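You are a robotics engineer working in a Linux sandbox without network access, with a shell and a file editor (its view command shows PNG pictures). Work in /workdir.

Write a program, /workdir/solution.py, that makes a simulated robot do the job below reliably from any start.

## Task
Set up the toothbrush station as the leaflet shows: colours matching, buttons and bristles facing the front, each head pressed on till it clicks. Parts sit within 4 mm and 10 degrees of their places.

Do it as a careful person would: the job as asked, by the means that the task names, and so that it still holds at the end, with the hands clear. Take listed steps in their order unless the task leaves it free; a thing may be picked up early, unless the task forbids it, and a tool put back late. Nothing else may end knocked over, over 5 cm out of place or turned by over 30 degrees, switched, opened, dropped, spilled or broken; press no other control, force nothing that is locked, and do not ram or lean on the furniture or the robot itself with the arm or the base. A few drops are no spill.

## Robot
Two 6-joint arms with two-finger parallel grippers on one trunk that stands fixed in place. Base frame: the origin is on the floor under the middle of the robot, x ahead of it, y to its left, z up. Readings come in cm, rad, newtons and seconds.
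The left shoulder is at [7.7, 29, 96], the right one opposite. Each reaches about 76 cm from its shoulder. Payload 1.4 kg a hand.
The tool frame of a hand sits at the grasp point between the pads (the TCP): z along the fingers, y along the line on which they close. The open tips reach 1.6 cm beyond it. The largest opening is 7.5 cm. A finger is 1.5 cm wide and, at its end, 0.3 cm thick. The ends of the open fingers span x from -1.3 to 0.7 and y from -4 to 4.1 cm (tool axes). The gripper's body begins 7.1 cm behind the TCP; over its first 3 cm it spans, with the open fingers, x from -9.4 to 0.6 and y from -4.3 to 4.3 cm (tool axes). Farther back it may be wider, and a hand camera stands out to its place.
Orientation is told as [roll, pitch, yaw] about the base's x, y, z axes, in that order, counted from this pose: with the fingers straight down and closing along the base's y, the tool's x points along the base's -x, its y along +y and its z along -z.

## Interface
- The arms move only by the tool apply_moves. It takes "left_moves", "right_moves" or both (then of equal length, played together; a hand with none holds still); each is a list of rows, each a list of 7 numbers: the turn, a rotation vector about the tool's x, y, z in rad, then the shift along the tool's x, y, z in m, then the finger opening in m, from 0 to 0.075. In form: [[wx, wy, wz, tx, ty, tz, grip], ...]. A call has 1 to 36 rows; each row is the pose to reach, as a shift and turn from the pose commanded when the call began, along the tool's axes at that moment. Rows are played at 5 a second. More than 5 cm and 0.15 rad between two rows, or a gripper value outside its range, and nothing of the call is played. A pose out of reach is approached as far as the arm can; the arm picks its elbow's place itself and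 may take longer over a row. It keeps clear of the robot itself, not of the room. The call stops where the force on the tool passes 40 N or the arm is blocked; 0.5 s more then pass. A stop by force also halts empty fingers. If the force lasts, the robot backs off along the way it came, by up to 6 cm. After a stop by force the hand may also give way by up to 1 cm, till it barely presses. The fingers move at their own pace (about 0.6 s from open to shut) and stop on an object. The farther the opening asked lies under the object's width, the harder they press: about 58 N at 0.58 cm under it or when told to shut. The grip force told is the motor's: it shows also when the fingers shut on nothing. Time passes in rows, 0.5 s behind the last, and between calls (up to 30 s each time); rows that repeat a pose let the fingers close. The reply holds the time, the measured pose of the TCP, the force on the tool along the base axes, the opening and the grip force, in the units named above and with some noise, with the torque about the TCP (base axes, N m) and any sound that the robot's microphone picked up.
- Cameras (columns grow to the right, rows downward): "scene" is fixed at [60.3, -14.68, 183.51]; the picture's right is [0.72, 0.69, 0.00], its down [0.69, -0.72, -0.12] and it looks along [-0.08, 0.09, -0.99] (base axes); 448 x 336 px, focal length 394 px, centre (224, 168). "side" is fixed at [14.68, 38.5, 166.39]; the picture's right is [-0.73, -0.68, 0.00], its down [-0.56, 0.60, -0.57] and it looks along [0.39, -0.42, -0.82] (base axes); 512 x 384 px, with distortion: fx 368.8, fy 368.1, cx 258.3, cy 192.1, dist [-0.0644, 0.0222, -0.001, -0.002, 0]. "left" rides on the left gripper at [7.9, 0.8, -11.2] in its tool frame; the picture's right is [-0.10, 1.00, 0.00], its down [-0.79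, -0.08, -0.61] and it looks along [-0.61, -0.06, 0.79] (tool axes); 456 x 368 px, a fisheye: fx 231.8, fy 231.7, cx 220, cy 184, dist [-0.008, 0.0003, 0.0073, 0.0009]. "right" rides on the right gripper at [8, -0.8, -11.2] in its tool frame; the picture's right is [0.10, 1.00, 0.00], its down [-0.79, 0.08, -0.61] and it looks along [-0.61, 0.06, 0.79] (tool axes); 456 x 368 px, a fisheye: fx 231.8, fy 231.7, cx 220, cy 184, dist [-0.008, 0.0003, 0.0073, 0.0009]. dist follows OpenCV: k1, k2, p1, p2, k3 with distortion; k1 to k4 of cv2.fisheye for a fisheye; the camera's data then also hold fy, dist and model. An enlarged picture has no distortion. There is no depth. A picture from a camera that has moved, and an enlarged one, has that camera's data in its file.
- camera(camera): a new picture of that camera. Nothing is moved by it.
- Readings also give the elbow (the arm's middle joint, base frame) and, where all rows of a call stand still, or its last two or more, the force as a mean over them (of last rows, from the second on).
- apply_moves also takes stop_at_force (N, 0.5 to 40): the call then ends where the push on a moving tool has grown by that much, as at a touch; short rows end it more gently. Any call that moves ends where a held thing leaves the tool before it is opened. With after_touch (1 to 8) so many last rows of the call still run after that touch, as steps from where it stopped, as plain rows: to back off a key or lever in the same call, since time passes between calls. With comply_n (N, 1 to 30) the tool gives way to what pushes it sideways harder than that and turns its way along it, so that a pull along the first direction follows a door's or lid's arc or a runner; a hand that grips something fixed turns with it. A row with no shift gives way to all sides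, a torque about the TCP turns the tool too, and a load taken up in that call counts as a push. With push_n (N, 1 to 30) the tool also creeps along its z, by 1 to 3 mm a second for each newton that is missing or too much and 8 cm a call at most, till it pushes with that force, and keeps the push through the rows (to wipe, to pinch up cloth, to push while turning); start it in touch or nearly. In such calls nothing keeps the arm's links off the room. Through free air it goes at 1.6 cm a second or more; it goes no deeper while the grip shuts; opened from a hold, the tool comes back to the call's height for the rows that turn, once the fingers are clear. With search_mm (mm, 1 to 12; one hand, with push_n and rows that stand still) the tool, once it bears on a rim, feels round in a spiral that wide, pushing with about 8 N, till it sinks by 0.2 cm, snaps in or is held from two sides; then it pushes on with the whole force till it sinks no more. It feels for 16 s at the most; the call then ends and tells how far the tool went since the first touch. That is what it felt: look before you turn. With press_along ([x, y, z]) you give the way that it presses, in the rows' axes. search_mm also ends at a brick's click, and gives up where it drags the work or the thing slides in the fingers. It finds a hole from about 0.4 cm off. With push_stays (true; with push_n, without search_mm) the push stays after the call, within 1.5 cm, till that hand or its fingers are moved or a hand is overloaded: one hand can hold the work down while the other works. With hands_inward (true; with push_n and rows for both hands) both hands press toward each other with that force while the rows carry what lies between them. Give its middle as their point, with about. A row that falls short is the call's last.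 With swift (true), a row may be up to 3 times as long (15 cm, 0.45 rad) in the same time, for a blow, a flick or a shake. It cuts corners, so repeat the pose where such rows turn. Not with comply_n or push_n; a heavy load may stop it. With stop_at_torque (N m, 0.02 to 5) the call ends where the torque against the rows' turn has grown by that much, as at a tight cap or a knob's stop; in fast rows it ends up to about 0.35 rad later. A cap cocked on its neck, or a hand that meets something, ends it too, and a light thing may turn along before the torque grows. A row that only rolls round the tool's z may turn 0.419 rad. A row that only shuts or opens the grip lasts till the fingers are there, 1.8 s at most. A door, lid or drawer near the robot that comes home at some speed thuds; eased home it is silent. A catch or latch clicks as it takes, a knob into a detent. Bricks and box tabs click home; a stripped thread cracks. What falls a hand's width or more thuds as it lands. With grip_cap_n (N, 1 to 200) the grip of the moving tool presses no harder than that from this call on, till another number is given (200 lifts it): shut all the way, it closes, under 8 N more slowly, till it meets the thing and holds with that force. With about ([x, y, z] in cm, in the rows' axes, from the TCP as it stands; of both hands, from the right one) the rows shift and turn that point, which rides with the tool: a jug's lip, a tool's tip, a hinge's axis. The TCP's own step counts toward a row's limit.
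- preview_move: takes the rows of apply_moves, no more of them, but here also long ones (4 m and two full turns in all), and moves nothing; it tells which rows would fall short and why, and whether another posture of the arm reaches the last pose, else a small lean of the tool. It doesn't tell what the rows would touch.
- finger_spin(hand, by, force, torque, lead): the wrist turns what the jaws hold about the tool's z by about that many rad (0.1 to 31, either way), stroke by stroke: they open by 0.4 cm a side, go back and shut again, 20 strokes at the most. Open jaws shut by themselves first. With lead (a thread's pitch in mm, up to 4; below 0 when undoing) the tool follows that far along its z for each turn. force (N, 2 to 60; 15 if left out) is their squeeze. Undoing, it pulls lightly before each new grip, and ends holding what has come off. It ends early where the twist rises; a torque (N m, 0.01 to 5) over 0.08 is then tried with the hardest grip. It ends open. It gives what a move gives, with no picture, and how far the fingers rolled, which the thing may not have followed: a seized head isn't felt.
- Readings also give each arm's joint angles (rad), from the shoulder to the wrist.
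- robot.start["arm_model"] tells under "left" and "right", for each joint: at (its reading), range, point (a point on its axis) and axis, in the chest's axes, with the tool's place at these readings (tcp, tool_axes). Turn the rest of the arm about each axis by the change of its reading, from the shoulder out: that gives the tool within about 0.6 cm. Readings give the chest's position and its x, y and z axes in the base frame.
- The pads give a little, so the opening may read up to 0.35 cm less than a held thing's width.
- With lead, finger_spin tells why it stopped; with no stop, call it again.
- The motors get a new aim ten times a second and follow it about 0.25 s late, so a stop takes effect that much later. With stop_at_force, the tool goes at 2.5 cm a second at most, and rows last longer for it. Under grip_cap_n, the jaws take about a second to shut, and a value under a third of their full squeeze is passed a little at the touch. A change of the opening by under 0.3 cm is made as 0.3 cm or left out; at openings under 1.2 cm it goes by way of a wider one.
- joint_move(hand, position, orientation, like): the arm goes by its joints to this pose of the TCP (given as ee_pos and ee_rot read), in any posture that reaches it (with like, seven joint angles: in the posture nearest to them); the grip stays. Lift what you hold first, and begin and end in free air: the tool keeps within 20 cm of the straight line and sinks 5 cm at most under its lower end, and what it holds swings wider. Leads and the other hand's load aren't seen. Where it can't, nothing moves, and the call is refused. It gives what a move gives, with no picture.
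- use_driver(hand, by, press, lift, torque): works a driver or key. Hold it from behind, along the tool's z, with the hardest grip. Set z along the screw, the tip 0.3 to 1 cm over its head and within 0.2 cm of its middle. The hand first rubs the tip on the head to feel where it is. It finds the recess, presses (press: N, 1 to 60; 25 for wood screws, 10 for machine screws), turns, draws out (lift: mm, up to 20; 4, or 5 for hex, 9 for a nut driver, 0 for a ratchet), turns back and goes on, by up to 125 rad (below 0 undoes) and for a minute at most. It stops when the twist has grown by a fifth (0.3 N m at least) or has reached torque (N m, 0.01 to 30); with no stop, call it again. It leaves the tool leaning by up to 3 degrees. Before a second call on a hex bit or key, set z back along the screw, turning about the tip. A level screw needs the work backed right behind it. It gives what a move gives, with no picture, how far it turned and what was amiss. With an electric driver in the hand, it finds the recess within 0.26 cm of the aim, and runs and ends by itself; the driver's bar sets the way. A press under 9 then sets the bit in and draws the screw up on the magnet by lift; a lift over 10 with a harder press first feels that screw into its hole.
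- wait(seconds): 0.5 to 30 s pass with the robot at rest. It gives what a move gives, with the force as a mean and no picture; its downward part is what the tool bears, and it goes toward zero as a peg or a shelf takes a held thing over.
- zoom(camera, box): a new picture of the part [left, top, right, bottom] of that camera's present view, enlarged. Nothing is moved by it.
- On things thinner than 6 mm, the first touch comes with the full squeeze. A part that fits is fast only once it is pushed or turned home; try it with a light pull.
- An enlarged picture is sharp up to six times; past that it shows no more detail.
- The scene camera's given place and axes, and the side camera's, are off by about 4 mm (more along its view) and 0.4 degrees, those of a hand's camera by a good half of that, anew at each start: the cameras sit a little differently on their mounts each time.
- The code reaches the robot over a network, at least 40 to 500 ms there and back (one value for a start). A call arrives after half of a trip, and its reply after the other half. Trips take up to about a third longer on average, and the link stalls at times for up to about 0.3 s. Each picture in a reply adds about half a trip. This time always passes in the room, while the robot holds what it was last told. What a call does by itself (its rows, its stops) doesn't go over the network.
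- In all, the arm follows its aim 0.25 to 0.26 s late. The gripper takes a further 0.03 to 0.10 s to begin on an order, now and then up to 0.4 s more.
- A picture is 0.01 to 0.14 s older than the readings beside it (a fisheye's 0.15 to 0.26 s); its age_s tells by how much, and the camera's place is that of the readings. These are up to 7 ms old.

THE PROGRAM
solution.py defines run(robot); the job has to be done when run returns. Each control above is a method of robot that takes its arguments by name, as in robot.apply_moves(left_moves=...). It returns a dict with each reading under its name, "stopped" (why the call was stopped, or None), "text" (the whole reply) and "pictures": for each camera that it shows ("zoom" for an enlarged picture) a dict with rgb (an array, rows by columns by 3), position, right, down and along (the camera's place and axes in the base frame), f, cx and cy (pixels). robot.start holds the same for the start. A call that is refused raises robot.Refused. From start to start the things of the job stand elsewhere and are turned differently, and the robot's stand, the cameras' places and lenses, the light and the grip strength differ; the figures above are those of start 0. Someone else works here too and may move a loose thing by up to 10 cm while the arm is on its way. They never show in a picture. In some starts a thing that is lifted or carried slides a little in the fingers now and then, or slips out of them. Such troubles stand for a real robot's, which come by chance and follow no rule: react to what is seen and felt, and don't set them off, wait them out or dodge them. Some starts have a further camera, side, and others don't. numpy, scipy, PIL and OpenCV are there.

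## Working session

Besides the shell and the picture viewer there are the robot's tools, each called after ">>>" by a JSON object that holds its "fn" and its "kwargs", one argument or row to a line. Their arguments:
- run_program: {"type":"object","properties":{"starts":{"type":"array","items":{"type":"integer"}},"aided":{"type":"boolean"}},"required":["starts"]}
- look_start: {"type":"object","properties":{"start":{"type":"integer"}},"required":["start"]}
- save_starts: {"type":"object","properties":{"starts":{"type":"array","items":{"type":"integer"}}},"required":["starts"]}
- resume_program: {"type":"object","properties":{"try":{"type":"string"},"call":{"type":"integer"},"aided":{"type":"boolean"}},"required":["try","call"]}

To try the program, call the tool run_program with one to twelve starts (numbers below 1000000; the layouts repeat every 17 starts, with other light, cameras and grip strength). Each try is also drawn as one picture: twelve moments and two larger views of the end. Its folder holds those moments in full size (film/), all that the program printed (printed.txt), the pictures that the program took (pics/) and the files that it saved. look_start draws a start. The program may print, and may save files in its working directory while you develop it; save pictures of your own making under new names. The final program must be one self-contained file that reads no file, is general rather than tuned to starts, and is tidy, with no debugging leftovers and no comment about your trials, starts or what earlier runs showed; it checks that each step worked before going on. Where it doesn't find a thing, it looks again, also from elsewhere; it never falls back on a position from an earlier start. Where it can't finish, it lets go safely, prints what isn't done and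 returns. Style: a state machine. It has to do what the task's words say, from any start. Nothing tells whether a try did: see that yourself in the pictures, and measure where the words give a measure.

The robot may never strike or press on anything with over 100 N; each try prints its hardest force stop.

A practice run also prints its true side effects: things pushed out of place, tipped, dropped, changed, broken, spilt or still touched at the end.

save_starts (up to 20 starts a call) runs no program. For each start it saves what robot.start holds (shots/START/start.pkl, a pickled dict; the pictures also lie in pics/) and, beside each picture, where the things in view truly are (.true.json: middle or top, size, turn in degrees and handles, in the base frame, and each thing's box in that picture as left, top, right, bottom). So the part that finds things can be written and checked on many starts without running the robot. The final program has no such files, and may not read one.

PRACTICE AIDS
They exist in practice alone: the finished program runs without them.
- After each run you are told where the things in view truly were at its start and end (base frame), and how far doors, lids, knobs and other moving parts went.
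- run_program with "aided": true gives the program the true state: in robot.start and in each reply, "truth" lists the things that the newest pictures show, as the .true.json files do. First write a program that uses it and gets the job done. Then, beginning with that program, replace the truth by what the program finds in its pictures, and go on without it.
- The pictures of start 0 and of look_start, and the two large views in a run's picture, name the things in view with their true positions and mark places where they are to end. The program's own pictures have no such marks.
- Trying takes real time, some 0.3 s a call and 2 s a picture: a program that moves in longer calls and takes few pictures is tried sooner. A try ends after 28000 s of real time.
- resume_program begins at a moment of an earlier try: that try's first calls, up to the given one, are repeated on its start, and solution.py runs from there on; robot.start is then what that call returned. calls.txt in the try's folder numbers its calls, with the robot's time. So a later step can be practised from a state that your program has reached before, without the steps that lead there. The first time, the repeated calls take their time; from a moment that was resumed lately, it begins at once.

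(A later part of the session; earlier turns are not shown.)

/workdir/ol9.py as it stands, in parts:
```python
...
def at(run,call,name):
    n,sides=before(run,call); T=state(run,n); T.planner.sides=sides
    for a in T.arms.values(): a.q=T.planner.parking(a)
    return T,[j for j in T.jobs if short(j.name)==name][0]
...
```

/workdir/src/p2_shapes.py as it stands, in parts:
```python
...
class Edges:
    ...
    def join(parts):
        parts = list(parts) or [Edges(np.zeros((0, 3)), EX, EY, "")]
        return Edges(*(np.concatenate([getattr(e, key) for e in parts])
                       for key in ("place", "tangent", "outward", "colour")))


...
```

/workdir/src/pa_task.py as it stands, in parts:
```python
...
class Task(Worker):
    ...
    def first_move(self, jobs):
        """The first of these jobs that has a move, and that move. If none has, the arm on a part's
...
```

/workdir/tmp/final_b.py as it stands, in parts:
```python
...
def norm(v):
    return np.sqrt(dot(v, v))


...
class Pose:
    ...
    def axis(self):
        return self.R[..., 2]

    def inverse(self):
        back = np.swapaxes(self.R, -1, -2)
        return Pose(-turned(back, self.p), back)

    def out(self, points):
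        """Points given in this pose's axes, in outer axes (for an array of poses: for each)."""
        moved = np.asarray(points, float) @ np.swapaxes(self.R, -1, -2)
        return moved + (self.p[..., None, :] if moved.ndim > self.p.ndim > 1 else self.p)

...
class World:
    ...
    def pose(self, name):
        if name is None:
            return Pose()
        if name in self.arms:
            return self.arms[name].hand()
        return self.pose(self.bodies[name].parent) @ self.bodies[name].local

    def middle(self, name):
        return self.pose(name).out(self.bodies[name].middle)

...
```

```bash
cd /workdir && cat src/pa_task.py; cat ev.py pl1.py
```

```text
# ---------------------------------------------------------------------- task

HOVER = 1.3
RETRY_OFFSETS = [(0, 0, 0), (0, 0, 0), (0.15, 0, 0), (-0.15, 0, 0), (0, 0.15, 0), (0, -0.15, 0)]
VENTURES = (0, 4, 7, 10, 13)
MOST_TRIES, MOST_SEARCHES, MOST_SETBACKS = 10, 14, 40


class State(enum.Enum):
    SURVEY = enum.auto()
    CHOOSE = enum.auto()
    SEARCH = enum.auto()
    PLAN = enum.auto()
    FETCH = enum.auto()
    TWIST = enum.auto()
    STAGE = enum.auto()
    CARRY = enum.auto()
    ALIGN = enum.auto()
    INSERT = enum.auto()
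    PRESS = enum.auto()
    RELEASE = enum.auto()
    REVIEW = enum.auto()
    RECOVER = enum.auto()
    FINISH = enum.auto()
    END = enum.auto()


class Job:
    """A part and its seat, a point in the axes of its base. The part is free of the base from the
    height clear above the seat, and is guided by it below the height mouth."""

    def __init__(self, name, kind, colour, base, seat, clear, mouth):
        self.part = Body(name, kind, PART_SHAPES[kind](colour), colour)
        self.name, self.kind, self.base, self.seat = name, kind, base, seat
        self.clear, self.mouth = clear, mouth
        self.turn_cost = np.where((YAWS == 0) | (kind not in FACED), 0,
                                  6 + 0.05 * abs(YAWS) if kind == "handle" else np.inf)
        self.tries = self.searches = self.snags = 0
        self.checked, self.last_seen, self.click_due = True, None, kind == "head"


def leaflet_steps(socket_colours):
    """The jobs in the leaflet's order: handles, rings, heads, timer, beaker."""
    def in_station(name, kind, colour, hole):
        return Job(name, kind, colour, "station", hole - WELL_DEPTH * EZ, WELL_DEPTH + 0.1, WELL_DEPTH + 0.1)

    def on_handle(kind, own_colour, colour, seat, mouth):
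        return Job("%s for the %s handle" % (kind, colour), kind, own_colour, colour + " handle", seat * EZ,
                   SHAFT_TIP - seat, mouth - seat)
    return [[in_station(c + " handle", "handle", c, hole) for c, hole in zip(socket_colours, SOCKETS)],
            [on_handle("ring", c, c, SHOULDER, COLLAR_TOP) for c in socket_colours],
            [on_handle("head", "pale", c, COLLAR_TOP, SHAFT_TIP) for c in socket_colours],
            [in_station("timer", "timer", "purple", WELLS["timer"])],
            [in_station("beaker", "beaker", "blue", WELLS["beaker"])]]


class Task(Worker):
    """The state machine. Each state is a method that returns the next state; a setback in any
    of them leads to RECOVER."""

    def __init__(self, robot):
        super().__init__(robot)
        self.steps, self.jobs, self.reviewed = [], [], False
        self.job = self.arm = self.grasp = self.stopover = None
        self.yaw, self.cameras, self.misses, self.setbacks = 0, [], 0, 0

    def run(self):
        state = State.SURVEY
        while state is not State.END:
            try:
                state = getattr(self, state.name.lower())()
            except Setback as setback:
                print("Setback:", setback)
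                self.setbacks += 1
                state = State.RECOVER if self.setbacks < MOST_SETBACKS + 3 else State.END
        left = [job.name for job in self.jobs if not self.done(job) or job.click_due
                or (job.kind in FACED and abs(self.present_yaw(job)) > 10)] if self.jobs else ["everything"]
        print("Not done: " + ", ".join(left) if left else "The station is set up.")

    # ---- how things stand

    def goal(self, job, yaw=0.0):
        return Pose(self.world.pose(job.base).out(job.seat), self.world.pose("station").R @ yawed(yaw))

    def goal_costs(self, job):
        if job.base not in self.world.bodies:
            return []
        return self.planner.goal_costs(job.part, self.goal(job), job.turn_cost, job.clear + HOVER)

    def found(self, job):
        return job.name in self.world.bodies and job.part.sure

    def present_yaw(self, job):
        return heading(self.goal(job).R.T @ self.world.pose(job.name).R[:, 0])

    def misfit(self, job):
        """How far (cm) a part's foot is beside and above its seat, and its tilt (degrees)."""
        miss = self.goal(job).inverse() @ self.world.pose(job.name)
        return norm(miss.p[:2]), miss.p[2], angle_between(miss.axis, EZ)

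    def seated(self, job):
        if not self.found(job) or job.part.parent != job.base:
            return False
        beside, above, tilt = self.misfit(job)
        return beside < 0.45 and abs(above) < 0.28 and tilt < 7

    def yaws(self, job):
        """The turns from the front of a handle and of the head that is clicked on it and turns with it."""
        heads = [other for other in self.jobs if other.kind == "head" and other.base == job.name]
        yaws = np.array([self.present_yaw(each) for each in [job] + list(filter(self.seated, heads))])
        return yaws[abs(yaws - yaws[0]) < 20]

    def done(self, job):
        if job.kind != "handle" or not self.seated(job):
            return self.seated(job)
        return abs(self.yaws(job)).max() < 6 or abs(self.yaws(job).mean()) < 2.5

    def engaged(self, job):
        """Whether a part is in its socket or on its shaft."""
        beside, above, tilt = self.misfit(job)
        return beside < 0.35 and above < job.mouth - 0.4 and tilt < 12

    def caught(self, job):
        """Whether a held head is so far on its shaft that it would lift the handle."""
        if job.kind != "head" or not self.found(job) or not self.world.carried(job.name):
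            return False
        beside, above, _ = self.misfit(job)
        return self.clicked() or (beside < 1.0 and above < job.mouth - 0.8)

    def lose(self, job):
        job.last_seen = self.world.middle(job.name)
        self.world.forget(job.name)

    # ---- finding

    def survey(self):
        if not self.find_station():
            return State.FINISH
        self.go_round(ROUND)
        self.map_table()
        self.steps = leaflet_steps(self.world.bodies["station"].colour)
        self.jobs = sum(self.steps, [])
        for job in sorted(self.jobs, key=lambda job: -WIDTH[job.kind]):
            self.spot(job.part)
        return State.CHOOSE

    def choose(self):
        """What is in a hand comes first, then what is not found, then a look at earlier steps."""
        due = self.due()
        for self.arm in self.arms.values():
            load, self.arm.venture = self.planner.load(self.arm), 0
            if load:
                self.job = next(job for job in self.jobs if job.part is load)
                return State.CARRY if self.job in due and self.grips(self.arm, load) else State.STAGE
        lacking = [job for job in self.jobs if not (self.found(job) and self.plausible(job.part))]
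        if lacking:
            self.job = min(lacking, key=lambda job: job.name not in self.world.bodies)
            return State.SEARCH
        for job in self.jobs:
            job.last_seen = self.world.middle(job.name)
            job.checked &= bool(due) or self.reviewed
        self.reviewed = not due
        self.job = next((job for job in self.jobs if not job.checked), None)
        return State.REVIEW if self.job else State.PLAN if due else State.FINISH

    def due(self):
        """The open jobs of the first step that is not done."""
        for step in self.steps:
            if not all(self.done(job) for job in step):
                return [job for job in step if not self.done(job) and job.base in self.world.bodies]
        return []

    def search(self):
        """Makes sure of a part. If it is not where it seemed, looks at its seat and round about."""
        job, world = self.job, self.world
        if job.name in world.bodies:
            if self.examine(job.name):
                job.searches, job.checked = 0, True
                return State.CHOOSE
            self.dismiss(job)
        job.searches += 1
        if job.searches > MOST_SEARCHES:
            return State.FINISH
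        phase, was_seen = job.searches % 4, job.last_seen is not None
        if phase == 1 and was_seen and job.base in world.bodies and norm(job.last_seen - self.goal(job).p) < 14:
            job.part.sure = False
            world.put(job.part, job.base, world.pose(job.base).inverse() @ self.goal(job), RATTLE)
            return State.SEARCH
        if phase % 2 == 0 or not self.album:
            if was_seen and phase:
                self.go_about(job.last_seen, 0.03 * job.searches)
            else:
                self.go_round(ROUND + OUTSKIRTS, 0.01 * job.searches)
        if phase == 3 and job.part.colour == "pale":
            self.comb(job.part, list(self.close_ups(0.02 * job.searches)))
        if job.name not in world.bodies:
            self.spot(job.part, on_fixtures=job.searches > 4 and phase > 1)
        return State.CHOOSE

    def dismiss(self, job):
        """Gives up the place where a part seemed to be."""
        self.mirages.setdefault(job.name, []).append(self.world.pose(job.name) @ Pose(job.part.middle))
        self.world.forget(job.name)

    def review(self):
        """Looks once more at a part that is in place."""
        self.examine(self.job.name)
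        self.job.checked = True
        return State.CHOOSE

    # ---- moving a part

    def plan(self):
        """Chooses the next move: straight to a seat, by way of the table, or of a part in the way."""
        due = sorted(self.due(), key=self.rank)
        chosen = self.first_move(due) or self.way_out(due[0])
        if chosen:
            self.job, (self.arm, self.grasp, self.stopover) = chosen
            self.job.tries += 1
        if any(job.tries > MOST_TRIES or job.snags > MOST_TRIES for job in self.jobs):
            return State.FINISH
        return State.FETCH if chosen else State.CHOOSE

    def rank(self, job):
        """What was begun comes first, then what is nearest, so that no part passes over its like."""
        x, y, _ = self.world.pose("board").into(self.world.middle(job.name))
        return job.tries == 0, abs(y) if job.kind == "handle" else x

    def first_move(self, jobs):
        """The first of these jobs that has a move, and that move. If none has, the arm on a part's
        side may venture ever farther that way. A part that has long had none may be taken in a tight place."""
        for venture, job in itertools.product(VENTURES, jobs):
            arm = self.arms_by(self.world.middle(job.name))[0]
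            arm.venture = venture
            move = self.planner.transfer(job.part, self.goal_costs(job), self.free_spots(),
                                         spare=SCANT if job.snags > 3 else SPARE)
            if move:
                return job, move
            arm.venture = 0
        return None

    def way_out(self, job):
        """For a job with no move: by turns looks at its part again, clears the way, and seeks it elsewhere."""
        job.snags += 1
        if job.snags % 4 == 0:
            self.dismiss(job)
        job.part.sure = job.snags % 4 > 1
        return self.clearing_move(job) if job.snags % 4 == 3 else None

    def clearing_move(self, job):
        """The nearest loose part's job, and a move that takes that part out of the way."""
        place, spots = self.world.middle(job.name), self.free_spots()
        loose = [other for other in self.jobs if other is not job and other.base == "station" and not self.done(other)]
        for other in sorted(loose, key=lambda other: norm(self.world.middle(other.name) - place)):
            if norm(self.world.middle(other.name) - place) < 20:
                move = self.planner.transfer(other.part, self.goal_costs(other), spots[norm(spots - place) > 22], True)
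                if move:
                    return other, move
        return None

    def fetch(self):
        """Takes a part. One that is in place already and needs only a push or a small turn stays there."""
        job, arm = self.job, self.arm
        self.album, self.mirages, self.misses, self.sounds = [], {}, 0, ""
        in_place = (self.stopover is None and job.part.parent == job.base and self.engaged(job)
                    and abs(self.present_yaw(job)) < 20)
        self.take(arm, job.part, self.grasp)
        if in_place:
            return State.TWIST
        self.glide(arm, arm.hand().shifted(LIFT * EZ), 0.7)
        self.see(arm, [job.name], 2.0)
        if not self.grips(arm, job.part):
            raise Setback("the %s has slipped" % job.name)
        return State.CARRY if self.stopover is None else State.STAGE

    def twist(self):
        """Turns a part where it is."""
        job, arm = self.job, self.arm
        self.yaw, self.cameras = self.wanted_yaw(job), [arm]
        self.glide(arm, self.holding(job.part, self.goal(job, self.yaw), self.misfit(job)[1] + 0.1), 0.4)
        return State.INSERT

    def wanted_yaw(self, job):
        """The turn at which to leave a part: if a head is askew on its handle, they share the error."""
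        yaws = self.yaws(job)
        return yaws[0] - yaws.mean() if job.kind in FACED else yaws[0]

    def stage(self):
        job, stopover, self.stopover = self.job, self.stopover, None
        if stopover is None:
            self.grasp = job.part.local.inverse()
            stopover = self.planner.resting_place(self.arm, job.part, self.goal_costs(job), self.free_spots())
        if stopover is None:
            raise Setback("there is no place for the %s" % job.name)
        self.put_down(self.arm, job.part, stopover, self.grasp)
        return State.CHOOSE

    def carry(self):
        """Brings the part above its seat, and the other hand's camera to watch."""
        job, arm = self.job, self.arm
        costs = job.turn_cost + self.planner.stance_cost(
            arm, job.part, self.holding(job.part, self.goal(job, YAWS)), job.clear + HOVER)
        if self.misses >= len(RETRY_OFFSETS) or not np.isfinite(costs).any():
            return State.STAGE
        self.yaw = YAWS[costs.argmin()] + self.wanted_yaw(job) * (job.kind in FACED)
        self.travel(arm, arm.joints_for(self.holding(job.part, self.goal(job, self.yaw), job.clear + HOVER)))
        watched = self.watch(arm, self.goal(job).p + (job.clear + 0.5) * EZ, [job.name, job.base])
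        self.cameras = [arm] + [self.planner.other(arm)] * watched
        return State.ALIGN

    def sight(self):
        """Measures the part and its base with the cameras at hand. Returns the part's matches."""
        job, world = self.job, self.world
        points = np.vstack([star(self.goal(job).p + job.mouth * EZ, 3), world.pose(job.name).out(job.part.skin)])
        return [self.see(arm, [job.name, job.base], 0.5, points)[0] for arm in self.cameras]

    def align(self):
        """Brings the part over its seat as the cameras see it. A handle whose button does not show
        goes in as it is held, and is turned later."""
        job, arm = self.job, self.arm
        for _ in range(4):
            before = self.holding(job.part, self.goal(job, self.yaw), job.clear + HOVER - 0.3)
            facing, matches = self.present_yaw(job), self.sight()
            spun = wrapped(self.present_yaw(job) - facing)
            if job.kind == "handle" and abs(spun) > 10 and (self.misses > 1 or self.world.vague(job.part)):
                self.yaw += spun
            after = self.holding(job.part, self.goal(job, self.yaw), job.clear + HOVER - 0.3)
            if not self.grips(arm, job.part) or job.base not in self.world.bodies:
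                raise Setback("the %s has slipped" % job.name)
            change = before.to(after)
            if norm(change[3:]) > 0.25 or norm(change[:3]) > 2.5 or arm.leeway(arm.joints_for(after)) < -0.02:
                self.misses += 1
                return State.CARRY
            steady = norm(change[:3]) < 0.15 and norm(arm.hand().to(after)[:3]) < 0.4
            if steady and any(match.ok for match in matches):
                return State.INSERT
            self.glide(arm, after, 0.5)
        self.misses += 1
        return State.INSERT if any(match.ok for match in matches) else State.CARRY

    def insert(self):
        job, arm = self.job, self.arm
        seat = self.goal(job, self.yaw).shifted(RETRY_OFFSETS[self.misses % len(RETRY_OFFSETS)])
        if not self.engaged(job):
            if job.clear > job.mouth:
                self.glide(arm, self.holding(job.part, seat, job.mouth + 1.0), 0.4)
            self.aim_down(arm, job.part, seat, job.mouth)
        height = self.lower(arm, job.part, seat, job.mouth, -0.1)
        if job.kind == "head" and height < job.mouth - 0.4:
            return State.PRESS
        if height < 0.5:
            return State.RELEASE
        self.misses += 1
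        self.glide(arm, self.holding(job.part, seat, job.clear + HOVER), 0.4)
        self.unsettle(job.base)
        return State.ALIGN if self.misses < len(RETRY_OFFSETS) else State.STAGE

    def unsettle(self, base):
        """A handle that was touched may have moved in its socket."""
        for job in self.jobs:
            if job.name == base:
                job.checked = False
                self.world.loosen(base, spread([0.06, 0.06, 0], [0.2, 0.2, 1.5]))

    def press(self):
        self.push_home(self.arm, self.job.part, self.goal(self.job, self.yaw))
        return State.RELEASE

    def release(self):
        """Lets the part go on its seat, and looks how it sits. A head that has not clicked sits higher."""
        job, part = self.job, self.job.part
        proud = job.click_due = job.click_due and not self.clicked()
        rest = self.goal(job, self.present_yaw(job)).shifted(0.5 * proud * EZ)
        play = 0.08 if job.base == "station" else 0.03
        self.let_go(self.arm, part, job.base, rest,
                    spread([play, play, 0.06 + 0.3 * proud], [0.5, 0.5, 20 if proud else 2.5]))
        self.unsettle(job.base)
        part.sure = any(match.ok for match in self.sight()) and part.sure
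        return State.CHOOSE

    # ---- ending

    def recover(self):
        """Sees what the hands still hold, and takes them clear."""
        self.stopover = None
        if self.job and self.caught(self.job) and self.grips(self.arm, self.job.part):
            return State.RELEASE
        for arm in self.arms.values():
            self.stay(arm, 4)
            load = self.planner.load(arm)
            if load and arm.opening < 0.3:
                self.lose(next(job for job in self.jobs if job.part is load))
            if "station" in self.world.bodies:
                self.withdraw(arm)
            if arm.lead() > 1.2 and norm(arm.force) < 5:
                arm.anchor()
            if arm.opening < 0.3:
                self.set_grip(arm, 2.0)
        return State.FINISH if self.setbacks >= MOST_SETBACKS else State.CHOOSE if self.jobs else State.SURVEY

    def finish(self):
        """Puts down what is still held, and takes the hands away."""
        for arm in self.arms.values():
            load = self.planner.load(arm)
            place = load and self.planner.resting_place(arm, load, [], self.free_spots())
            if place:
                self.put_down(arm, load, place, load.local.inverse())
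            self.park(arm)
        return State.END


def run(robot):
    Task(robot).run()
# the recorded drops of xcream runs
from raw import *
import time,os
def events(runs=(43,)):
    out=[]
    for r in runs:
        for d in sorted(glob.glob('runs/%03d_start*'%r)):
            if not os.path.exists(d+'/events.pkl'): continue
            for e in pickle.load(open(d+'/events.pkl','rb')):
                if e.get('sure'):
                    for k,a in enumerate(e['albums']): out.append(dict(e,run='%d:%s'%(r,d.split('start')[1]),pics=a,id='%s/%d%s'%(d.split('start')[1],e['n'],'R'*k)))
    return out
def rebuild(e):
    T=state(e['run'],e['pics'][-1]); T.planner.sides=list(e['sides'])
    for n in e['pics']:
        S,a,p=task_of(e['run'],n); ph=Photo(p,a,S.uncovered(p,S.arms.values(),list(S.world.bodies))); ph.arm=T.arms[a.side]; T.album.append(ph)
        if os.environ.get('KEEP'): ph.picture=p
    job=[j for j in T.jobs if j.name==e['name']][0]; T.world.forget(job.name)
    return T,job,T.world.pose('station')@Pose(e['p'],e['R'])
def error(b,pose,true):
    a=angle_between(pose.axis,true.axis); d=pose.out(b.middle)-true.out(b.middle)
    return norm(square_to(d,true.axis)),abs(d@true.axis),min(a,180-a),a>90
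from seq import *
def state(run,n):
    T,arm,p=task_of(run,n); W=T.world; T.planner.widen(W.pose('station').out([(0,-50,0),(0,50,0)]))
    T.steps=leaflet_steps(W.bodies['station'].colour); T.jobs=sum(T.steps,[])
    for j in T.jobs:
        if j.name in W.bodies: j.part=W.bodies[j.name]
    x,y=np.meshgrid(np.arange(-14.5,15,1.5),np.arange(-49,51,1.5)); on=(abs(x)<10)&(abs(y)<39)
    T.spots=np.dstack([x,y,np.where(on,0,-1.2)]).reshape(-1,3)
    return T
if __name__=='__main__':
    n=max(int(x) for x in re.findall(r'^v(\d+)',open('runs/022_start2/log.txt').read().split('== PLAN #476')[0],re.M))
    T=state('22:2',n); W=T.world; P=T.planner
    j=T.steps[2][0]; arm,g,st=P.transfer(j.part,T.goal(j),j.turn_cost,T.free_spots(),j.clear+HOVER)
    other=P.other(arm); other.q=P.parking(other)
    q=arm.joints_for(W.pose(j.name)@g@Pose(-BACK_OFF*EZ)); print(arm.side,arm.q,q,P.room(arm,np.array([arm.q,q]),3.6,passing=True),P.room(arm,np.array([arm.q,q]),3.6))
    h,J=arm.frames(q[None]); L,r=arm.link_balls(J); print(L[0,6:10],ROBOT_BODY[1].distance(L[0])-r)
    print(P.route(arm,q,3.6))
    th,tr=other.balls(); b=arm.gripper_balls(3.6); c=np.vstack([L[0],h.out(b[:,:3])[0]]); print((norm(c[:,None]-th)-np.r_[r,b[:,3]][:,None]-tr).min(), other.hand().p)
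```

```bash
cd /workdir && grep -n '== PLAN\|== STAGE\|== FINISH\|^move\|stopover\|Not done' runs/044_start10/log.txt | tail -40; tail -5 runs/044_start10/printed.txt; cat dev.py | head -80
```

```text
1867:== PLAN #1324  cpu487 real2286
1883:== STAGE #1336 head-y cpu494 real2305
1913:== PLAN #1354  cpu497 real2324
1931:== STAGE #1368 head-y cpu503 real2345
1964:== PLAN #1389  cpu507 real2370
1981:== STAGE #1402 head-y cpu514 real2389
2012:== PLAN #1422  cpu518 real2411
2028:== STAGE #1434 head-y cpu523 real2427
2056:== PLAN #1451  cpu526 real2442
2074:== STAGE #1465 head-y cpu532 real2458
2107:== PLAN #1486  cpu536 real2480
2122:== STAGE #1497 head-y cpu542 real2495
2155:== PLAN #1518  cpu546 real2517
2172:== STAGE #1531 head-y cpu552 real2533
2205:== PLAN #1552  cpu558 real2558
2220:== STAGE #1563 head-y cpu567 real2577
2250:== PLAN #1581  cpu570 real2595
2268:== STAGE #1595 head-y cpu577 real2614
2298:== PLAN #1613  cpu580 real2631
2316:== STAGE #1627 head-y cpu586 real2649
2348:== PLAN #1646  cpu590 real2668
2366:== STAGE #1660 head-y cpu598 real2689
2399:== PLAN #1681  cpu603 real2713
2415:== STAGE #1693 head-y cpu612 real2733
2443:== PLAN #1710  cpu615 real2750
2460:== STAGE #1723 head-y cpu627 real2774
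2491:== PLAN #1743  cpu632 real2797
2507:== STAGE #1755 head-y cpu642 real2818
2538:== PLAN #1775  cpu648 real2843
2554:== STAGE #1787 head-y cpu660 real2867
2582:== PLAN #1804  cpu663 real2887
2599:== STAGE #1817 head-y cpu670 real2908
2625:== PLAN #1833  cpu672 real2928
2643:== STAGE #1847 head-y cpu679 real2951
2674:== PLAN #1867  cpu683 real2978
2692:== STAGE #1881 head-y cpu692 real3001
2720:== PLAN #1898  cpu695 real3022
2738:== STAGE #1912 head-y cpu702 real3043
2771:== PLAN #1933  cpu708 real3071
2772:== FINISH #1933  cpu715 real3078
Setback: stopped in row 8 (left hand): the held thing left the tool; the commanded pose is now the measured one
Setback: stopped in row 4 (right hand): the held thing left the tool; the commanded pose is now the measured one
Not done: head for the yellow handle, timer, beaker

import pickle,time,traceback
np.set_printoptions(precision=2,suppress=True,linewidth=250)
LOG=open('log.txt','w'); STATE={'call':0,'pic':0,'truth':None,'t0':time.time(),'data':None,'M':{}}
def say(*a): print(*a,file=LOG,flush=True)
def short(n):
    w=n.split(); return w[0]+'-'+w[3][0] if len(w)>3 else w[0][0]+'H' if len(w)==2 else n
class Tap:
    def __init__(s,r): s.r=r; s.start=r.start; s.Refused=r.Refused
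    def __getattr__(s,k):
        def f(**kw):
            r=getattr(s.r,k)(**kw); STATE['call']+=1; STATE['reply']=r
            if 'truth' in r and r.get('pictures'): STATE['truth']=r['truth']
            if k=='zoom': STATE['data']=r['pictures']['zoom']
            if k in('apply_moves','wait'):
                h='left' if 'left_moves' in kw else 'right'; rows=kw.get(h+'_moves',[[0]*7])
                extra={a:b for a,b in r.items() if not a.startswith(('left_','right_','chest','stopped in')) and 'allow a turn' not in a and a not in('t','text','pictures','stopped','truth')}
                say('  #%d t%.0f %s n%d d%.2f g%.2f'%(STATE['call'],r['t'],h[0],len(rows),100*norm(np.array(rows[-1][3:6])),100*rows[-1][6]),{a:b for a,b in kw.items() if 'moves' not in a} or '',np.array(r[h+'_ee_pos']),'F',np.array(r[h+'_force']),'op',r[h+'_opening'],r[h+'_grasp_force'],('STOP '+r['stopped'][:75]) if r['stopped'] else '',extra or '',('TEXT '+r['text'][-200:].replace('\n',' | ')) if 'click' in r['text'] or 'thud' in r['text'] else '')
            return r
        return f
def snapshot(W):
    return dict(arms={h:(a.q.copy(),a.errors.copy(),a.opening) for h,a in W.arms.items()},cov=W.cov.astype(np.float32),slots=dict(W.slots),bodies=[(b.name,b.kind,b.colour,b.parent,b.local.p.copy(),b.local.R.copy(),b.sure) for b in W.bodies.values()])
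_mi=Match.__init__
def _m_init(s,middle=None,information=None,pull=None,edges=(),good=(),blended=(),whole=1,surprise=0.0,marking=0.0):
    _mi(s,middle,information,pull,edges,good,blended,whole,surprise,marking); s.marking=marking; k=np.logical_or(good,np.logical_not(blended))
    s.edges,s.good,s.surprise=(edges[k],good[k],surprise) if len(edges) else ((),(),0)
Match.__init__=_m_init
TN={'handle':'toothbrush handle','ring':'name ring','head':'brush head','timer':'sand timer','beaker':'rinsing beaker'}
def versus(W,n):
    T=STATE['truth']; b=W.bodies.get(n)
    if not T or b is None or b.kind not in TN: return ''
    T=T['things'] if isinstance(T,dict) else T
    for t in T:
        if t['name']=='toothbrush station': STATE['st']=np.array(t['centre'])+(0,0,1.5)
    c=[t for t in T if t['name']==TN[b.kind]]
    if 'st' not in STATE or not c: return ''
    m=W.pose('station').into(W.middle(n))+STATE['st']; t=min(c,key=lambda t:norm(np.array(t['centre'])-m)); P=W.pose('station').inverse()@W.pose(n)
    return 'T%s yaw %.0f/%.0f tilt %.0f/%.0f'%(np.round(10*(m-t['centre'])).astype(int),heading(P.R[:,0]),wrapped(t['yaw']+90),angle_between(P.axis,EZ),t['tilt'])
_wm=World.measure
def _measure(self,picture,arm,name,*a,**k):
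    e=self.eye(arm); m=_wm(self,picture,arm,name,*a,**k); name=='fingers' and say('fingers',arm.side,'%.2f/%.1f/%d'%(m.quality,m.surprise,len(m.edges)),(arm.eye_in_hand()@arm.mount.inverse()).p); e2=picture.eye; picture.eye=e
    if len(m.edges): m.px=picture.project(m.edges.place)
    picture.eye=e2; STATE['M'][name]=m; return m
World.measure=_measure
_look=Rig.look
def _l(self,arm,points):
    p=_look(self,arm,points); STATE['pic']+=1; p.number=STATE['pic']
    d={k:v for k,v in STATE['data'].items() if k!='rgb'}
    pickle.dump((arm.side,STATE['call'],d,snapshot(self.world),STATE['truth']),open('s%03d.pkl'%p.number,'wb')); cv2.imwrite('s%03d.png'%p.number,STATE['data']['rgb'][:,:,::-1])
    return p
Rig.look=_l
_rm=Rig.measure
def _m(self,arm,p,names,*a,**k):
    W=self.world; before=arm.hand(); mid={n:W.middle(n)-W.pose('station').p for n in names if n in W.bodies and 'station' in W.bodies}
    STATE['M']=M={}; out=_rm(self,arm,p,names,*a,**k); d=before.to(arm.hand())
    say('v%03d #%d'%(p.number,STATE['call']),arm.side[0],'f%d'%p.f,'hand %.2f %.2f'%(norm(d[:3]),np.degrees(norm(d[3:]))),' '.join('%s%s:%.2f/%.0f/%d'%('*'*(n in names),short(n),m.quality,m.surprise,len(m.edges)) for n,m in M.items() if len(m.edges) or n in names),' '.join('%s d%s %s'%(short(n),np.round(10*(W.middle(n)-W.pose('station').p-c),1),versus(W,n)) for n,c in mid.items() if n in W.bodies and n not in('station','board')))
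    im=cv2.resize(np.uint8(np.clip(p.rgb[:,:,::-1]*255,0,255)),None,fx=1.5,fy=1.5,interpolation=cv2.INTER_CUBIC)
    for m in M.values():
        for u,g in zip(getattr(m,'px',()),m.good):
            cv2.circle(im,tuple(np.round(((u+.5)*1.5-.5)*16).astype(int)),16,((0,255,0) if m.ok else (255,255,0)) if g else (0,0,255),-1,cv2.LINE_AA,4)
    cv2.imwrite('v%03d.jpg'%p.number,im); return out
Rig.measure=_m
_send=Rig.send; FORCES=[]
def _s(self,arm,rows,**how):
    cmd=arm.solve(arm.chain(arm.told)[0]@rows[-1]); _send(self,arm,rows,**how); r=STATE['reply']; h=arm.side
    FORCES.append((STATE['call'],h,cmd,arm.q.copy(),r[h+'_force'],r.get(h+'_mean force'),r[h+'_torque'],r['stopped'])); return r
Rig.send=_s
def _wrap(name):
    f=getattr(Task,name)
    def g(self):
        say('== %s'%name.upper(),'#%d'%STATE['call'],short(self.job.name) if self.job and name not in('choose','plan','finish') else '','cpu%.0f real%.0f'%(time.process_time(),time.time()-STATE['t0'])) if name!='choose' else 0
        try: r=f(self)
        except Setback as e: say('!!!! SETBACK',e); raise
        W=self.world; j=self.job
        if name=='plan' and r is State.FETCH:
            G=self.grasp; say('   plan',short(j.name),self.arm.side,'h%.1f p%.0f y%.0f'%(G.p[2],np.degrees(np.arctan2(norm(G.axis[:2]),-G.axis[2])),heading(G.R[:,1])-90),self.stopover and (self.stopover.p,self.stopover.axis))
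        if name in('survey','search'):
            for b in W.parts():
                if name=='survey' or b is j.part: say('   ',short(b.name),b.sure,W.middle(b.name),W.pose(b.name).axis,W.pose(b.name).R[:,0])
        if name=='survey':
```

```bash
cd /workdir && cat > ol10.py <<'E'
from ol9 import *
def chain(x):
    T,job=at(*x); W=T.world; b=job.part; out=[str(x)]
    for k in range(5):
        t0=time.process_time(); P=W.pose(b.name); m=T.first_move([job])
        if not m: out.append('  no move'); break
        arm,g,st=m[1]
        out.append('  at %s axis %s x %s -> %s h%.1f p%.0f %s cpu %.1f'%(np.round(W.middle(b.name),1),np.round(P.axis,2),np.round(P.R[:,0],2),arm.side,g.p[2],np.degrees(np.arctan2(norm(g.axis[:2]),-g.axis[2])),'GOAL' if st is None else 'stage',time.process_time()-t0))
        if st is None: break
        b.local=W.pose(b.parent).inverse()@st
    return '\n'.join(out)
if __name__=='__main__':
  with Pool(2) as p:
    for s in p.imap(chain,[('44:10',c,'head-y') for c in (1613,1646,1681,1710,1743,1775,1804,1833,1867,1898)]): print(s,flush=True)
E
timeout 550 python3 ol10.py; grep -n '   plan head-y' runs/044_start10/log.txt | tail -24
```

```text
('44:10', 1613, 'head-y')
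  at [ 51.2 -18.7  76. ] axis [0.99 0.17 0.  ] x [-0.17  0.99  0.01] -> right h1.6 p120 stage cpu 11.0
  at [38.3 -5.8 76.1] axis [-0.03  1.    0.  ] x [-1.   -0.03 -0.  ] -> left h3.8 p45 stage cpu 11.9
  at [33.3 26.5 77.8] axis [-0.  0.  1.] x [0.85 0.53 0.  ] -> left h2.5 p25 GOAL cpu 2.2
('44:10', 1646, 'head-y')
  at [ 51.  -18.2  76. ] axis [0.98 0.2  0.  ] x [-0.2   0.98 -0.02] -> right h1.6 p120 stage cpu 11.0
  at [ 43.7 -16.5  76. ] axis [-0.13  0.99  0.  ] x [-0.99 -0.13 -0.  ] -> left h3.2 p50 stage cpu 13.2
  at [ 43.8 -19.8  76. ] axis [-0.57  0.82  0.  ] x [-0.82 -0.57  0.  ] -> right h3.4 p45 stage cpu 8.5
  at [38.8 -7.8 79. ] axis [-0.  0.  1.] x [0.71 0.7  0.  ] -> left h2.9 p25 GOAL cpu 1.7
('44:10', 1681, 'head-y')
  at [ 45.5 -17.9  76. ] axis [ 0.99 -0.11  0.  ] x [ 0.11  0.99 -0.04] -> right h1.6 p85 stage cpu 8.7
  at [ 43.7 -20.5  76. ] axis [-0.33  0.94  0.  ] x [-0.94 -0.33 -0.  ] -> right h2.9 p45 stage cpu 7.2
  at [38.9 -9.3 79. ] axis [-0.  0.  1.] x [0.75 0.66 0.  ] -> left h3.0 p20 GOAL cpu 2.2
('44:10', 1710, 'head-y')
  at [ 44.6 -18.3  76. ] axis [ 1.   -0.02  0.  ] x [ 0.02  1.   -0.08] -> right h1.9 p110 stage cpu 11.2
  at [38.1 -4.  76.1] axis [-0.03  1.    0.  ] x [-1.   -0.03 -0.  ] -> left h3.4 p45 stage cpu 11.8
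  at [33.2 19.1 77.8] axis [-0.  0.  1.] x [ 0.99  0.17 -0.  ] -> left h2.6 p20 GOAL cpu 2.1
('44:10', 1743, 'head-y')
  at [ 42.8 -18.   76.1] axis [ 1.   -0.01 -0.  ] x [ 0.01  1.   -0.06] -> right h2.2 p100 stage cpu 8.1
  at [ 44.1 -18.9  76. ] axis [-0.22  0.98  0.  ] x [-0.96 -0.21 -0.17] -> left h5.0 p50 stage cpu 11.3
  at [39.3 13.4 79. ] axis [-0.  0.  1.] x [ 0.96 -0.29 -0.  ] -> left h2.9 p35 GOAL cpu 1.7
('44:10', 1775, 'head-y')
  at [ 41.8 -18.5  76. ] axis [ 0.99 -0.16  0.02] x [ 0.16  0.98 -0.12] -> right h2.1 p85 stage cpu 12.2
  at [ 43.4 -22.1  76. ] axis [-0.37  0.93  0.  ] x [-0.91 -0.37 -0.17] -> right h2.9 p45 stage cpu 8.9
  at [38.7  1.9 79. ] axis [-0.  0.  1.] x [0.5  0.87 0.  ] -> right h2.9 p30 GOAL cpu 2.1
('44:10', 1804, 'head-y')
  at [ 42.5 -23.6  76.1] axis [0.98 0.21 0.  ] x [-0.21  0.97  0.09] -> right h1.5 p110 stage cpu 8.1
  at [38.3 -4.6 76.1] axis [-0.11  0.99  0.  ] x [-0.99 -0.11 -0.  ] -> left h3.8 p45 stage cpu 8.1
  at [52.8 20.6 79. ] axis [-0.  0.  1.] x [ 0.99  0.14 -0.  ] -> left h2.6 p20 GOAL cpu 1.6
('44:10', 1833, 'head-y')
  at [ 42.8 -26.4  76. ] axis [1.   0.06 0.  ] x [-0.06  1.   -0.02] -> right h1.4 p115 stage cpu 8.3
  at [38.5 -9.1 76.1] axis [-0.21  0.98  0.  ] x [-0.98 -0.21 -0.  ] -> right h2.5 p55 stage cpu 7.8
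  at [38.6 -6.7 79. ] axis [-0.  0.  1.] x [0.25 0.97 0.  ] -> right h2.9 p30 GOAL cpu 1.7
('44:10', 1867, 'head-y')
  at [ 42.5 -18.2  76.1] axis [ 1.    0.   -0.01] x [-0.    0.98 -0.18] -> right h2.6 p80 stage cpu 11.7
  at [ 43.5 -19.8  76. ] axis [-0.45  0.89  0.  ] x [-0.88 -0.44 -0.17] -> right h2.9 p45 stage cpu 7.2
  at [38.6 -7.9 79. ] axis [-0.  0.  1.] x [0.77 0.64 0.  ] -> left h2.9 p25 GOAL cpu 1.8
('44:10', 1898, 'head-y')
  at [ 51.7 -19.2  76.1] axis [0.99 0.15 0.  ] x [-0.15  0.99  0.05] -> right h1.6 p120 stage cpu 8.2
  at [ 44.1 -17.1  76. ] axis [-0.1  1.   0. ] x [-1.  -0.1 -0. ] -> left h4.3 p50 stage cpu 11.0
  at [38.8 14.3 79. ] axis [-0.  0.  1.] x [ 0.96  0.27 -0.  ] -> left h2.9 p30 GOAL cpu 2.7
1616:   plan head-y right h1.4 p115 y-90 (array([ 47.38, -18.83,  76.06]), array([0.99, 0.13, 0.  ]))
1667:   plan head-y right h1.8 p115 y-100 (array([ 48.7 , -17.21,  76.12]), array([ 0.96, -0.29,  0.  ]))
1718:   plan head-y right h1.4 p115 y-90 (array([ 48.71, -18.93,  76.06]), array([1.  , 0.01, 0.  ]))
1766:   plan head-y right h1.4 p115 y-90 (array([ 48.72, -17.61,  76.05]), array([1.  , 0.05, 0.  ]))
1817:   plan head-y right h1.5 p110 y-100 (array([ 48.32, -18.44,  76.11]), array([ 1.  , -0.07,  0.  ]))
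1868:   plan head-y right h1.8 p115 y-90 (array([ 48.52, -17.64,  76.05]), array([ 0.98, -0.18,  0.  ]))
1914:   plan head-y right h1.8 p115 y-90 (array([ 48.96, -18.48,  76.04]), array([0.96, 0.27, 0.  ]))
1965:   plan head-y right h1.2 p135 y-100 (array([ 43.95, -23.92,  76.1 ]), array([0.99, 0.17, 0.  ]))
2013:   plan head-y right h0.8 p135 y-100 (array([ 42.88, -20.73,  76.11]), array([0.9 , 0.43, 0.  ]))
2057:   plan head-y right h0.3 p135 y-90 (array([ 44.5 , -19.32,  76.05]), array([0.96, 0.3 , 0.  ]))
2108:   plan head-y right h1.0 p110 y-100 (array([ 42.2 , -18.19,  76.11]), array([1.  , 0.07, 0.  ]))
2156:   plan head-y right h2.0 p105 y-100 (array([ 46.6 , -18.1 ,  76.11]), array([ 1.  , -0.02,  0.  ]))
2206:   plan head-y right h2.0 p105 y-100 (array([ 46.7 , -17.58,  76.1 ]), array([ 0.99, -0.15,  0.  ]))
2251:   plan head-y right h2.0 p105 y-90 (array([ 47.63, -19.22,  76.04]), array([0.99, 0.17, 0.  ]))
2299:   plan head-y right h1.6 p120 y-90 (array([ 47.38, -18.92,  76.04]), array([0.98, 0.2 , 0.  ]))
2349:   plan head-y right h1.9 p110 y-90 (array([ 41.63, -17.55,  76.04]), array([ 0.99, -0.11,  0.  ]))
2400:   plan head-y right h1.0 p110 y-90 (array([ 40.97, -18.17,  76.04]), array([ 1.  , -0.02,  0.  ]))
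2444:   plan head-y right h1.0 p110 y-90 (array([ 39.06, -18.03,  76.04]), array([ 1.  , -0.01,  0.  ]))
2492:   plan head-y right h1.8 p115 y-90 (array([ 37.84, -17.99,  76.04]), array([ 0.99, -0.15,  0.  ]))
2539:   plan head-y right h1.8 p115 y-100 (array([ 38.93, -24.38,  76.1 ]), array([0.98, 0.21, 0.  ]))
2583:   plan head-y right h1.5 p125 y-90 (array([ 39.11, -26.66,  76.03]), array([1.  , 0.06, 0.  ]))
2626:   plan head-y right h1.4 p115 y-90 (array([ 38.69, -18.22,  76.04]), array([1., 0., 0.]))
2675:   plan head-y right h1.4 p115 y-100 (array([ 48.01, -19.74,  76.1 ]), array([0.99, 0.15, 0.  ]))
2721:   plan head-y right h1.9 p110 y-90 (array([ 48.25, -17.97,  76.04]), array([ 0.99, -0.15,  0.  ]))
```

```bash
cd /workdir && cat ol8.py xcomb.py xdrop.py; awk 'length>120{print FILENAME": "FNR": "length}' src/*.py
```

```text
from ol6 import *
def one(e):
    T,job,arm,p,true=closeup(e); b=job.part; pics=[]; n0=e['albums'][-1][-1]
    for k in (1,2,3):
        try: S,a,q=task_of(e['run'],n0+k)
        except Exception: break
        if k>1 and (job.name not in S.world.bodies or S.world.carried(job.name) or not q.shows(true.out(b.middle))): break
        S.world.forget(job.name); S.sight_station(a,q); m=S.uncovered(q,S.arms.values(),['station','board'],4.9)
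        q.eye=T.world.pose('station')@S.world.pose('station').inverse()@q.eye; pics.append((q,m))
    txt=''; t=time.time()
    for k in range(3):
        sc=T.comb(b,pics)
        if job.name not in T.world.bodies: txt+=' | none %.2f'%sc; k=3; break
        P=T.world.pose(job.name); err=error(b,P,true); ok=err[0]<0.6 and err[1]<1.5 and err[2]<15
        txt+=' | %.2f (%.1f %.1f %.0f %d) %s %s'%(sc,*err,np.round(T.world.pose('station').into(P.out(b.middle)),1),np.round(P.axis,1))
        T.dismiss(job)
        if ok: break
    else: k=3
    return k,'%-7s t%3d %d pics %.0fs'%(e['id'],e['tilt'],len(pics),time.time()-t)+txt
if __name__=='__main__':
    n=[0]*4
    with Pool(2) as p:
        for k,s in p.imap(one,chosen()):
            n[k]+=1
            if (k and 'q' not in sys.argv) or 'v' in sys.argv: print(s,flush=True)
    print(n)
MOST_SETBACKS=30; MOST_TRIES=30
X={'n':0,'rng':None,'left':{}}
_survey0=Task.survey
def _sv(self):
    r=_survey0(self); X['rng']=rng=np.random.default_rng(int(1000*abs(self.robot.start['left_ee_pos'][0])+100*abs(self.robot.start['right_ee_pos'][1])))
    say('sides',self.planner.sides)
    if rng.random()<RINGS: X['left']={'ring':3,'head':2}
    else: X['left']={'head':5}; self.jobs=[j for j in self.jobs if j.kind!='ring']; self.steps[1]=[]
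    return r
Task.survey=_sv
RINGS=0.35
def drop(self):
    job,arm,W,rng=self.job,self.arm,self.world,X['rng']; S=W.pose('station'); b=job.part
    for _ in range(300):
        high=rng.random()<0.15
        at=S.out([rng.uniform(-3.5,3.5),rng.uniform(-13,12 if high or rng.random()<0.5 else -2),0])
        if job.kind=='ring' and rng.random()<0.7: at=S.out(WELLS['beaker']+rng.normal(size=3)*(1,1,0))
        R=aim(rng.uniform(0,70),rng.uniform(-70,70)); P=Pose(R=R)@b.local; low=(P.out(b.skin)[:,2]).min()
        hand=Pose(at-square_to(P.out(b.middle),EZ)+(-low+(rng.uniform(5,18) if high else rng.uniform(1.6,4.5)))*EZ,R)
        q=arm.joints_for(hand)
        if arm.leeway(q)>0.1 and self.planner.room(arm,q[None],3.2,passing=True)[0]>0.7:
            route=self.planner.route(arm,q,arm.opening)
            if route is not None: break
    else: raise Setback('no drop pose')
    self.drive(arm,route); X['n']+=1; X['left'][job.kind]-=1; say('   INJECTED',short(job.name),'at',S.into(W.middle(job.name)),W.pose(job.name).axis)
    self.lose(job)
    try: self.set_grip(arm,WIDTH[b.kind]+1.7)
    except Setback: pass
    self.stay(arm,4); self.withdraw(arm)
    for a in self.arms.values(): self.park(a)
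    T=self.robot.camera(camera='scene')['truth']; T=T['things'] if isinstance(T,dict) else T
    for t in T:
        if t['name']=='toothbrush station': STATE['st']=np.array(t['centre'])+(0,0,1.5)
    others=[S.into(W.middle(p.name)) for p in W.parts() if p.kind==b.kind]
    for t in T:
        at=np.array(t['centre'])-STATE['st']
        if t['name']==TN[b.kind] and all(norm(at-o)>1.0 for o in others): say('   LIES',X['n'],short(job.name),at,'tilt',t['tilt'])
    return State.CHOOSE
_carry0=Task.carry
Task.carry=lambda self: drop(self) if X['left'].get(self.job.kind,0)>0 else _carry0(self)
_comb0,_best0=Scout.comb,Scout.best_pose
def _comb(self,body,pics):
    sc=_comb0(self,body,pics); W=self.world
    say('   COMB',[p.number for p,_ in pics],'%.2f'%sc,body.name in W.bodies and (W.pose('station').into(W.middle(body.name)),W.pose(body.name).axis)); return sc
Scout.comb=_comb
MOST_SETBACKS=16
DROP={'rng':None,'n':0,'state':''}
_send2=Rig.send
def _s2(self,arm,rows,**how):
    load=self.planner.load(arm)
    if DROP['rng'] is None: DROP['rng']=np.random.default_rng(int(1000*abs(self.robot.start['left_ee_pos'][0])+100*abs(self.robot.start['right_ee_pos'][1])))
    rng=DROP['rng']; far=norm(rows.p[-1])>9
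    if load and DROP['state'] in('carry','stage','fetch') and len(rows.p)>=6 and not how and DROP['n']<7 and rng.random()<(0.4 if far else 0.05):
        DROP['n']+=1; k=int(rng.integers(2,len(rows.p)-2)); R=Pose.join([rows[:k+2]]+[rows[k+1]]*2)[:36]
        g=np.where(np.arange(len(R.p))<k,0,min(WIDTH[load.kind]+1.5,7.5))
        reply=self.robot.apply_moves(**{arm.side+'_moves':np.c_[turn_of(R.R),R.p/100,g/100].round(6).tolist()}); self.note(reply)
        if reply['stopped']: arm.anchor()
        else: arm.told=arm.solve(arm.chain(arm.told)[0]@R[-1])
        say('   INJECTED',short(load.name),'at',self.world.middle(load.name),self.world.pose(load.name).axis); self.steady=False
        try: _send2(self,arm,Pose(np.zeros((3,3))))
        except Setback: pass
        raise Setback('injected: the held thing left the tool')
    return _send2(self,arm,rows,**how)
Rig.send=_s2
def _wrap2(name):
    f=getattr(Task,name)
    def g(self): DROP['state']=name; return f(self)
    setattr(Task,name,g)
for _st in State:
    if _st is not State.END: _wrap2(_st.name.lower())
src/p6_plan.py: 312: 121
src/p8_scout.py: 278: 121
```

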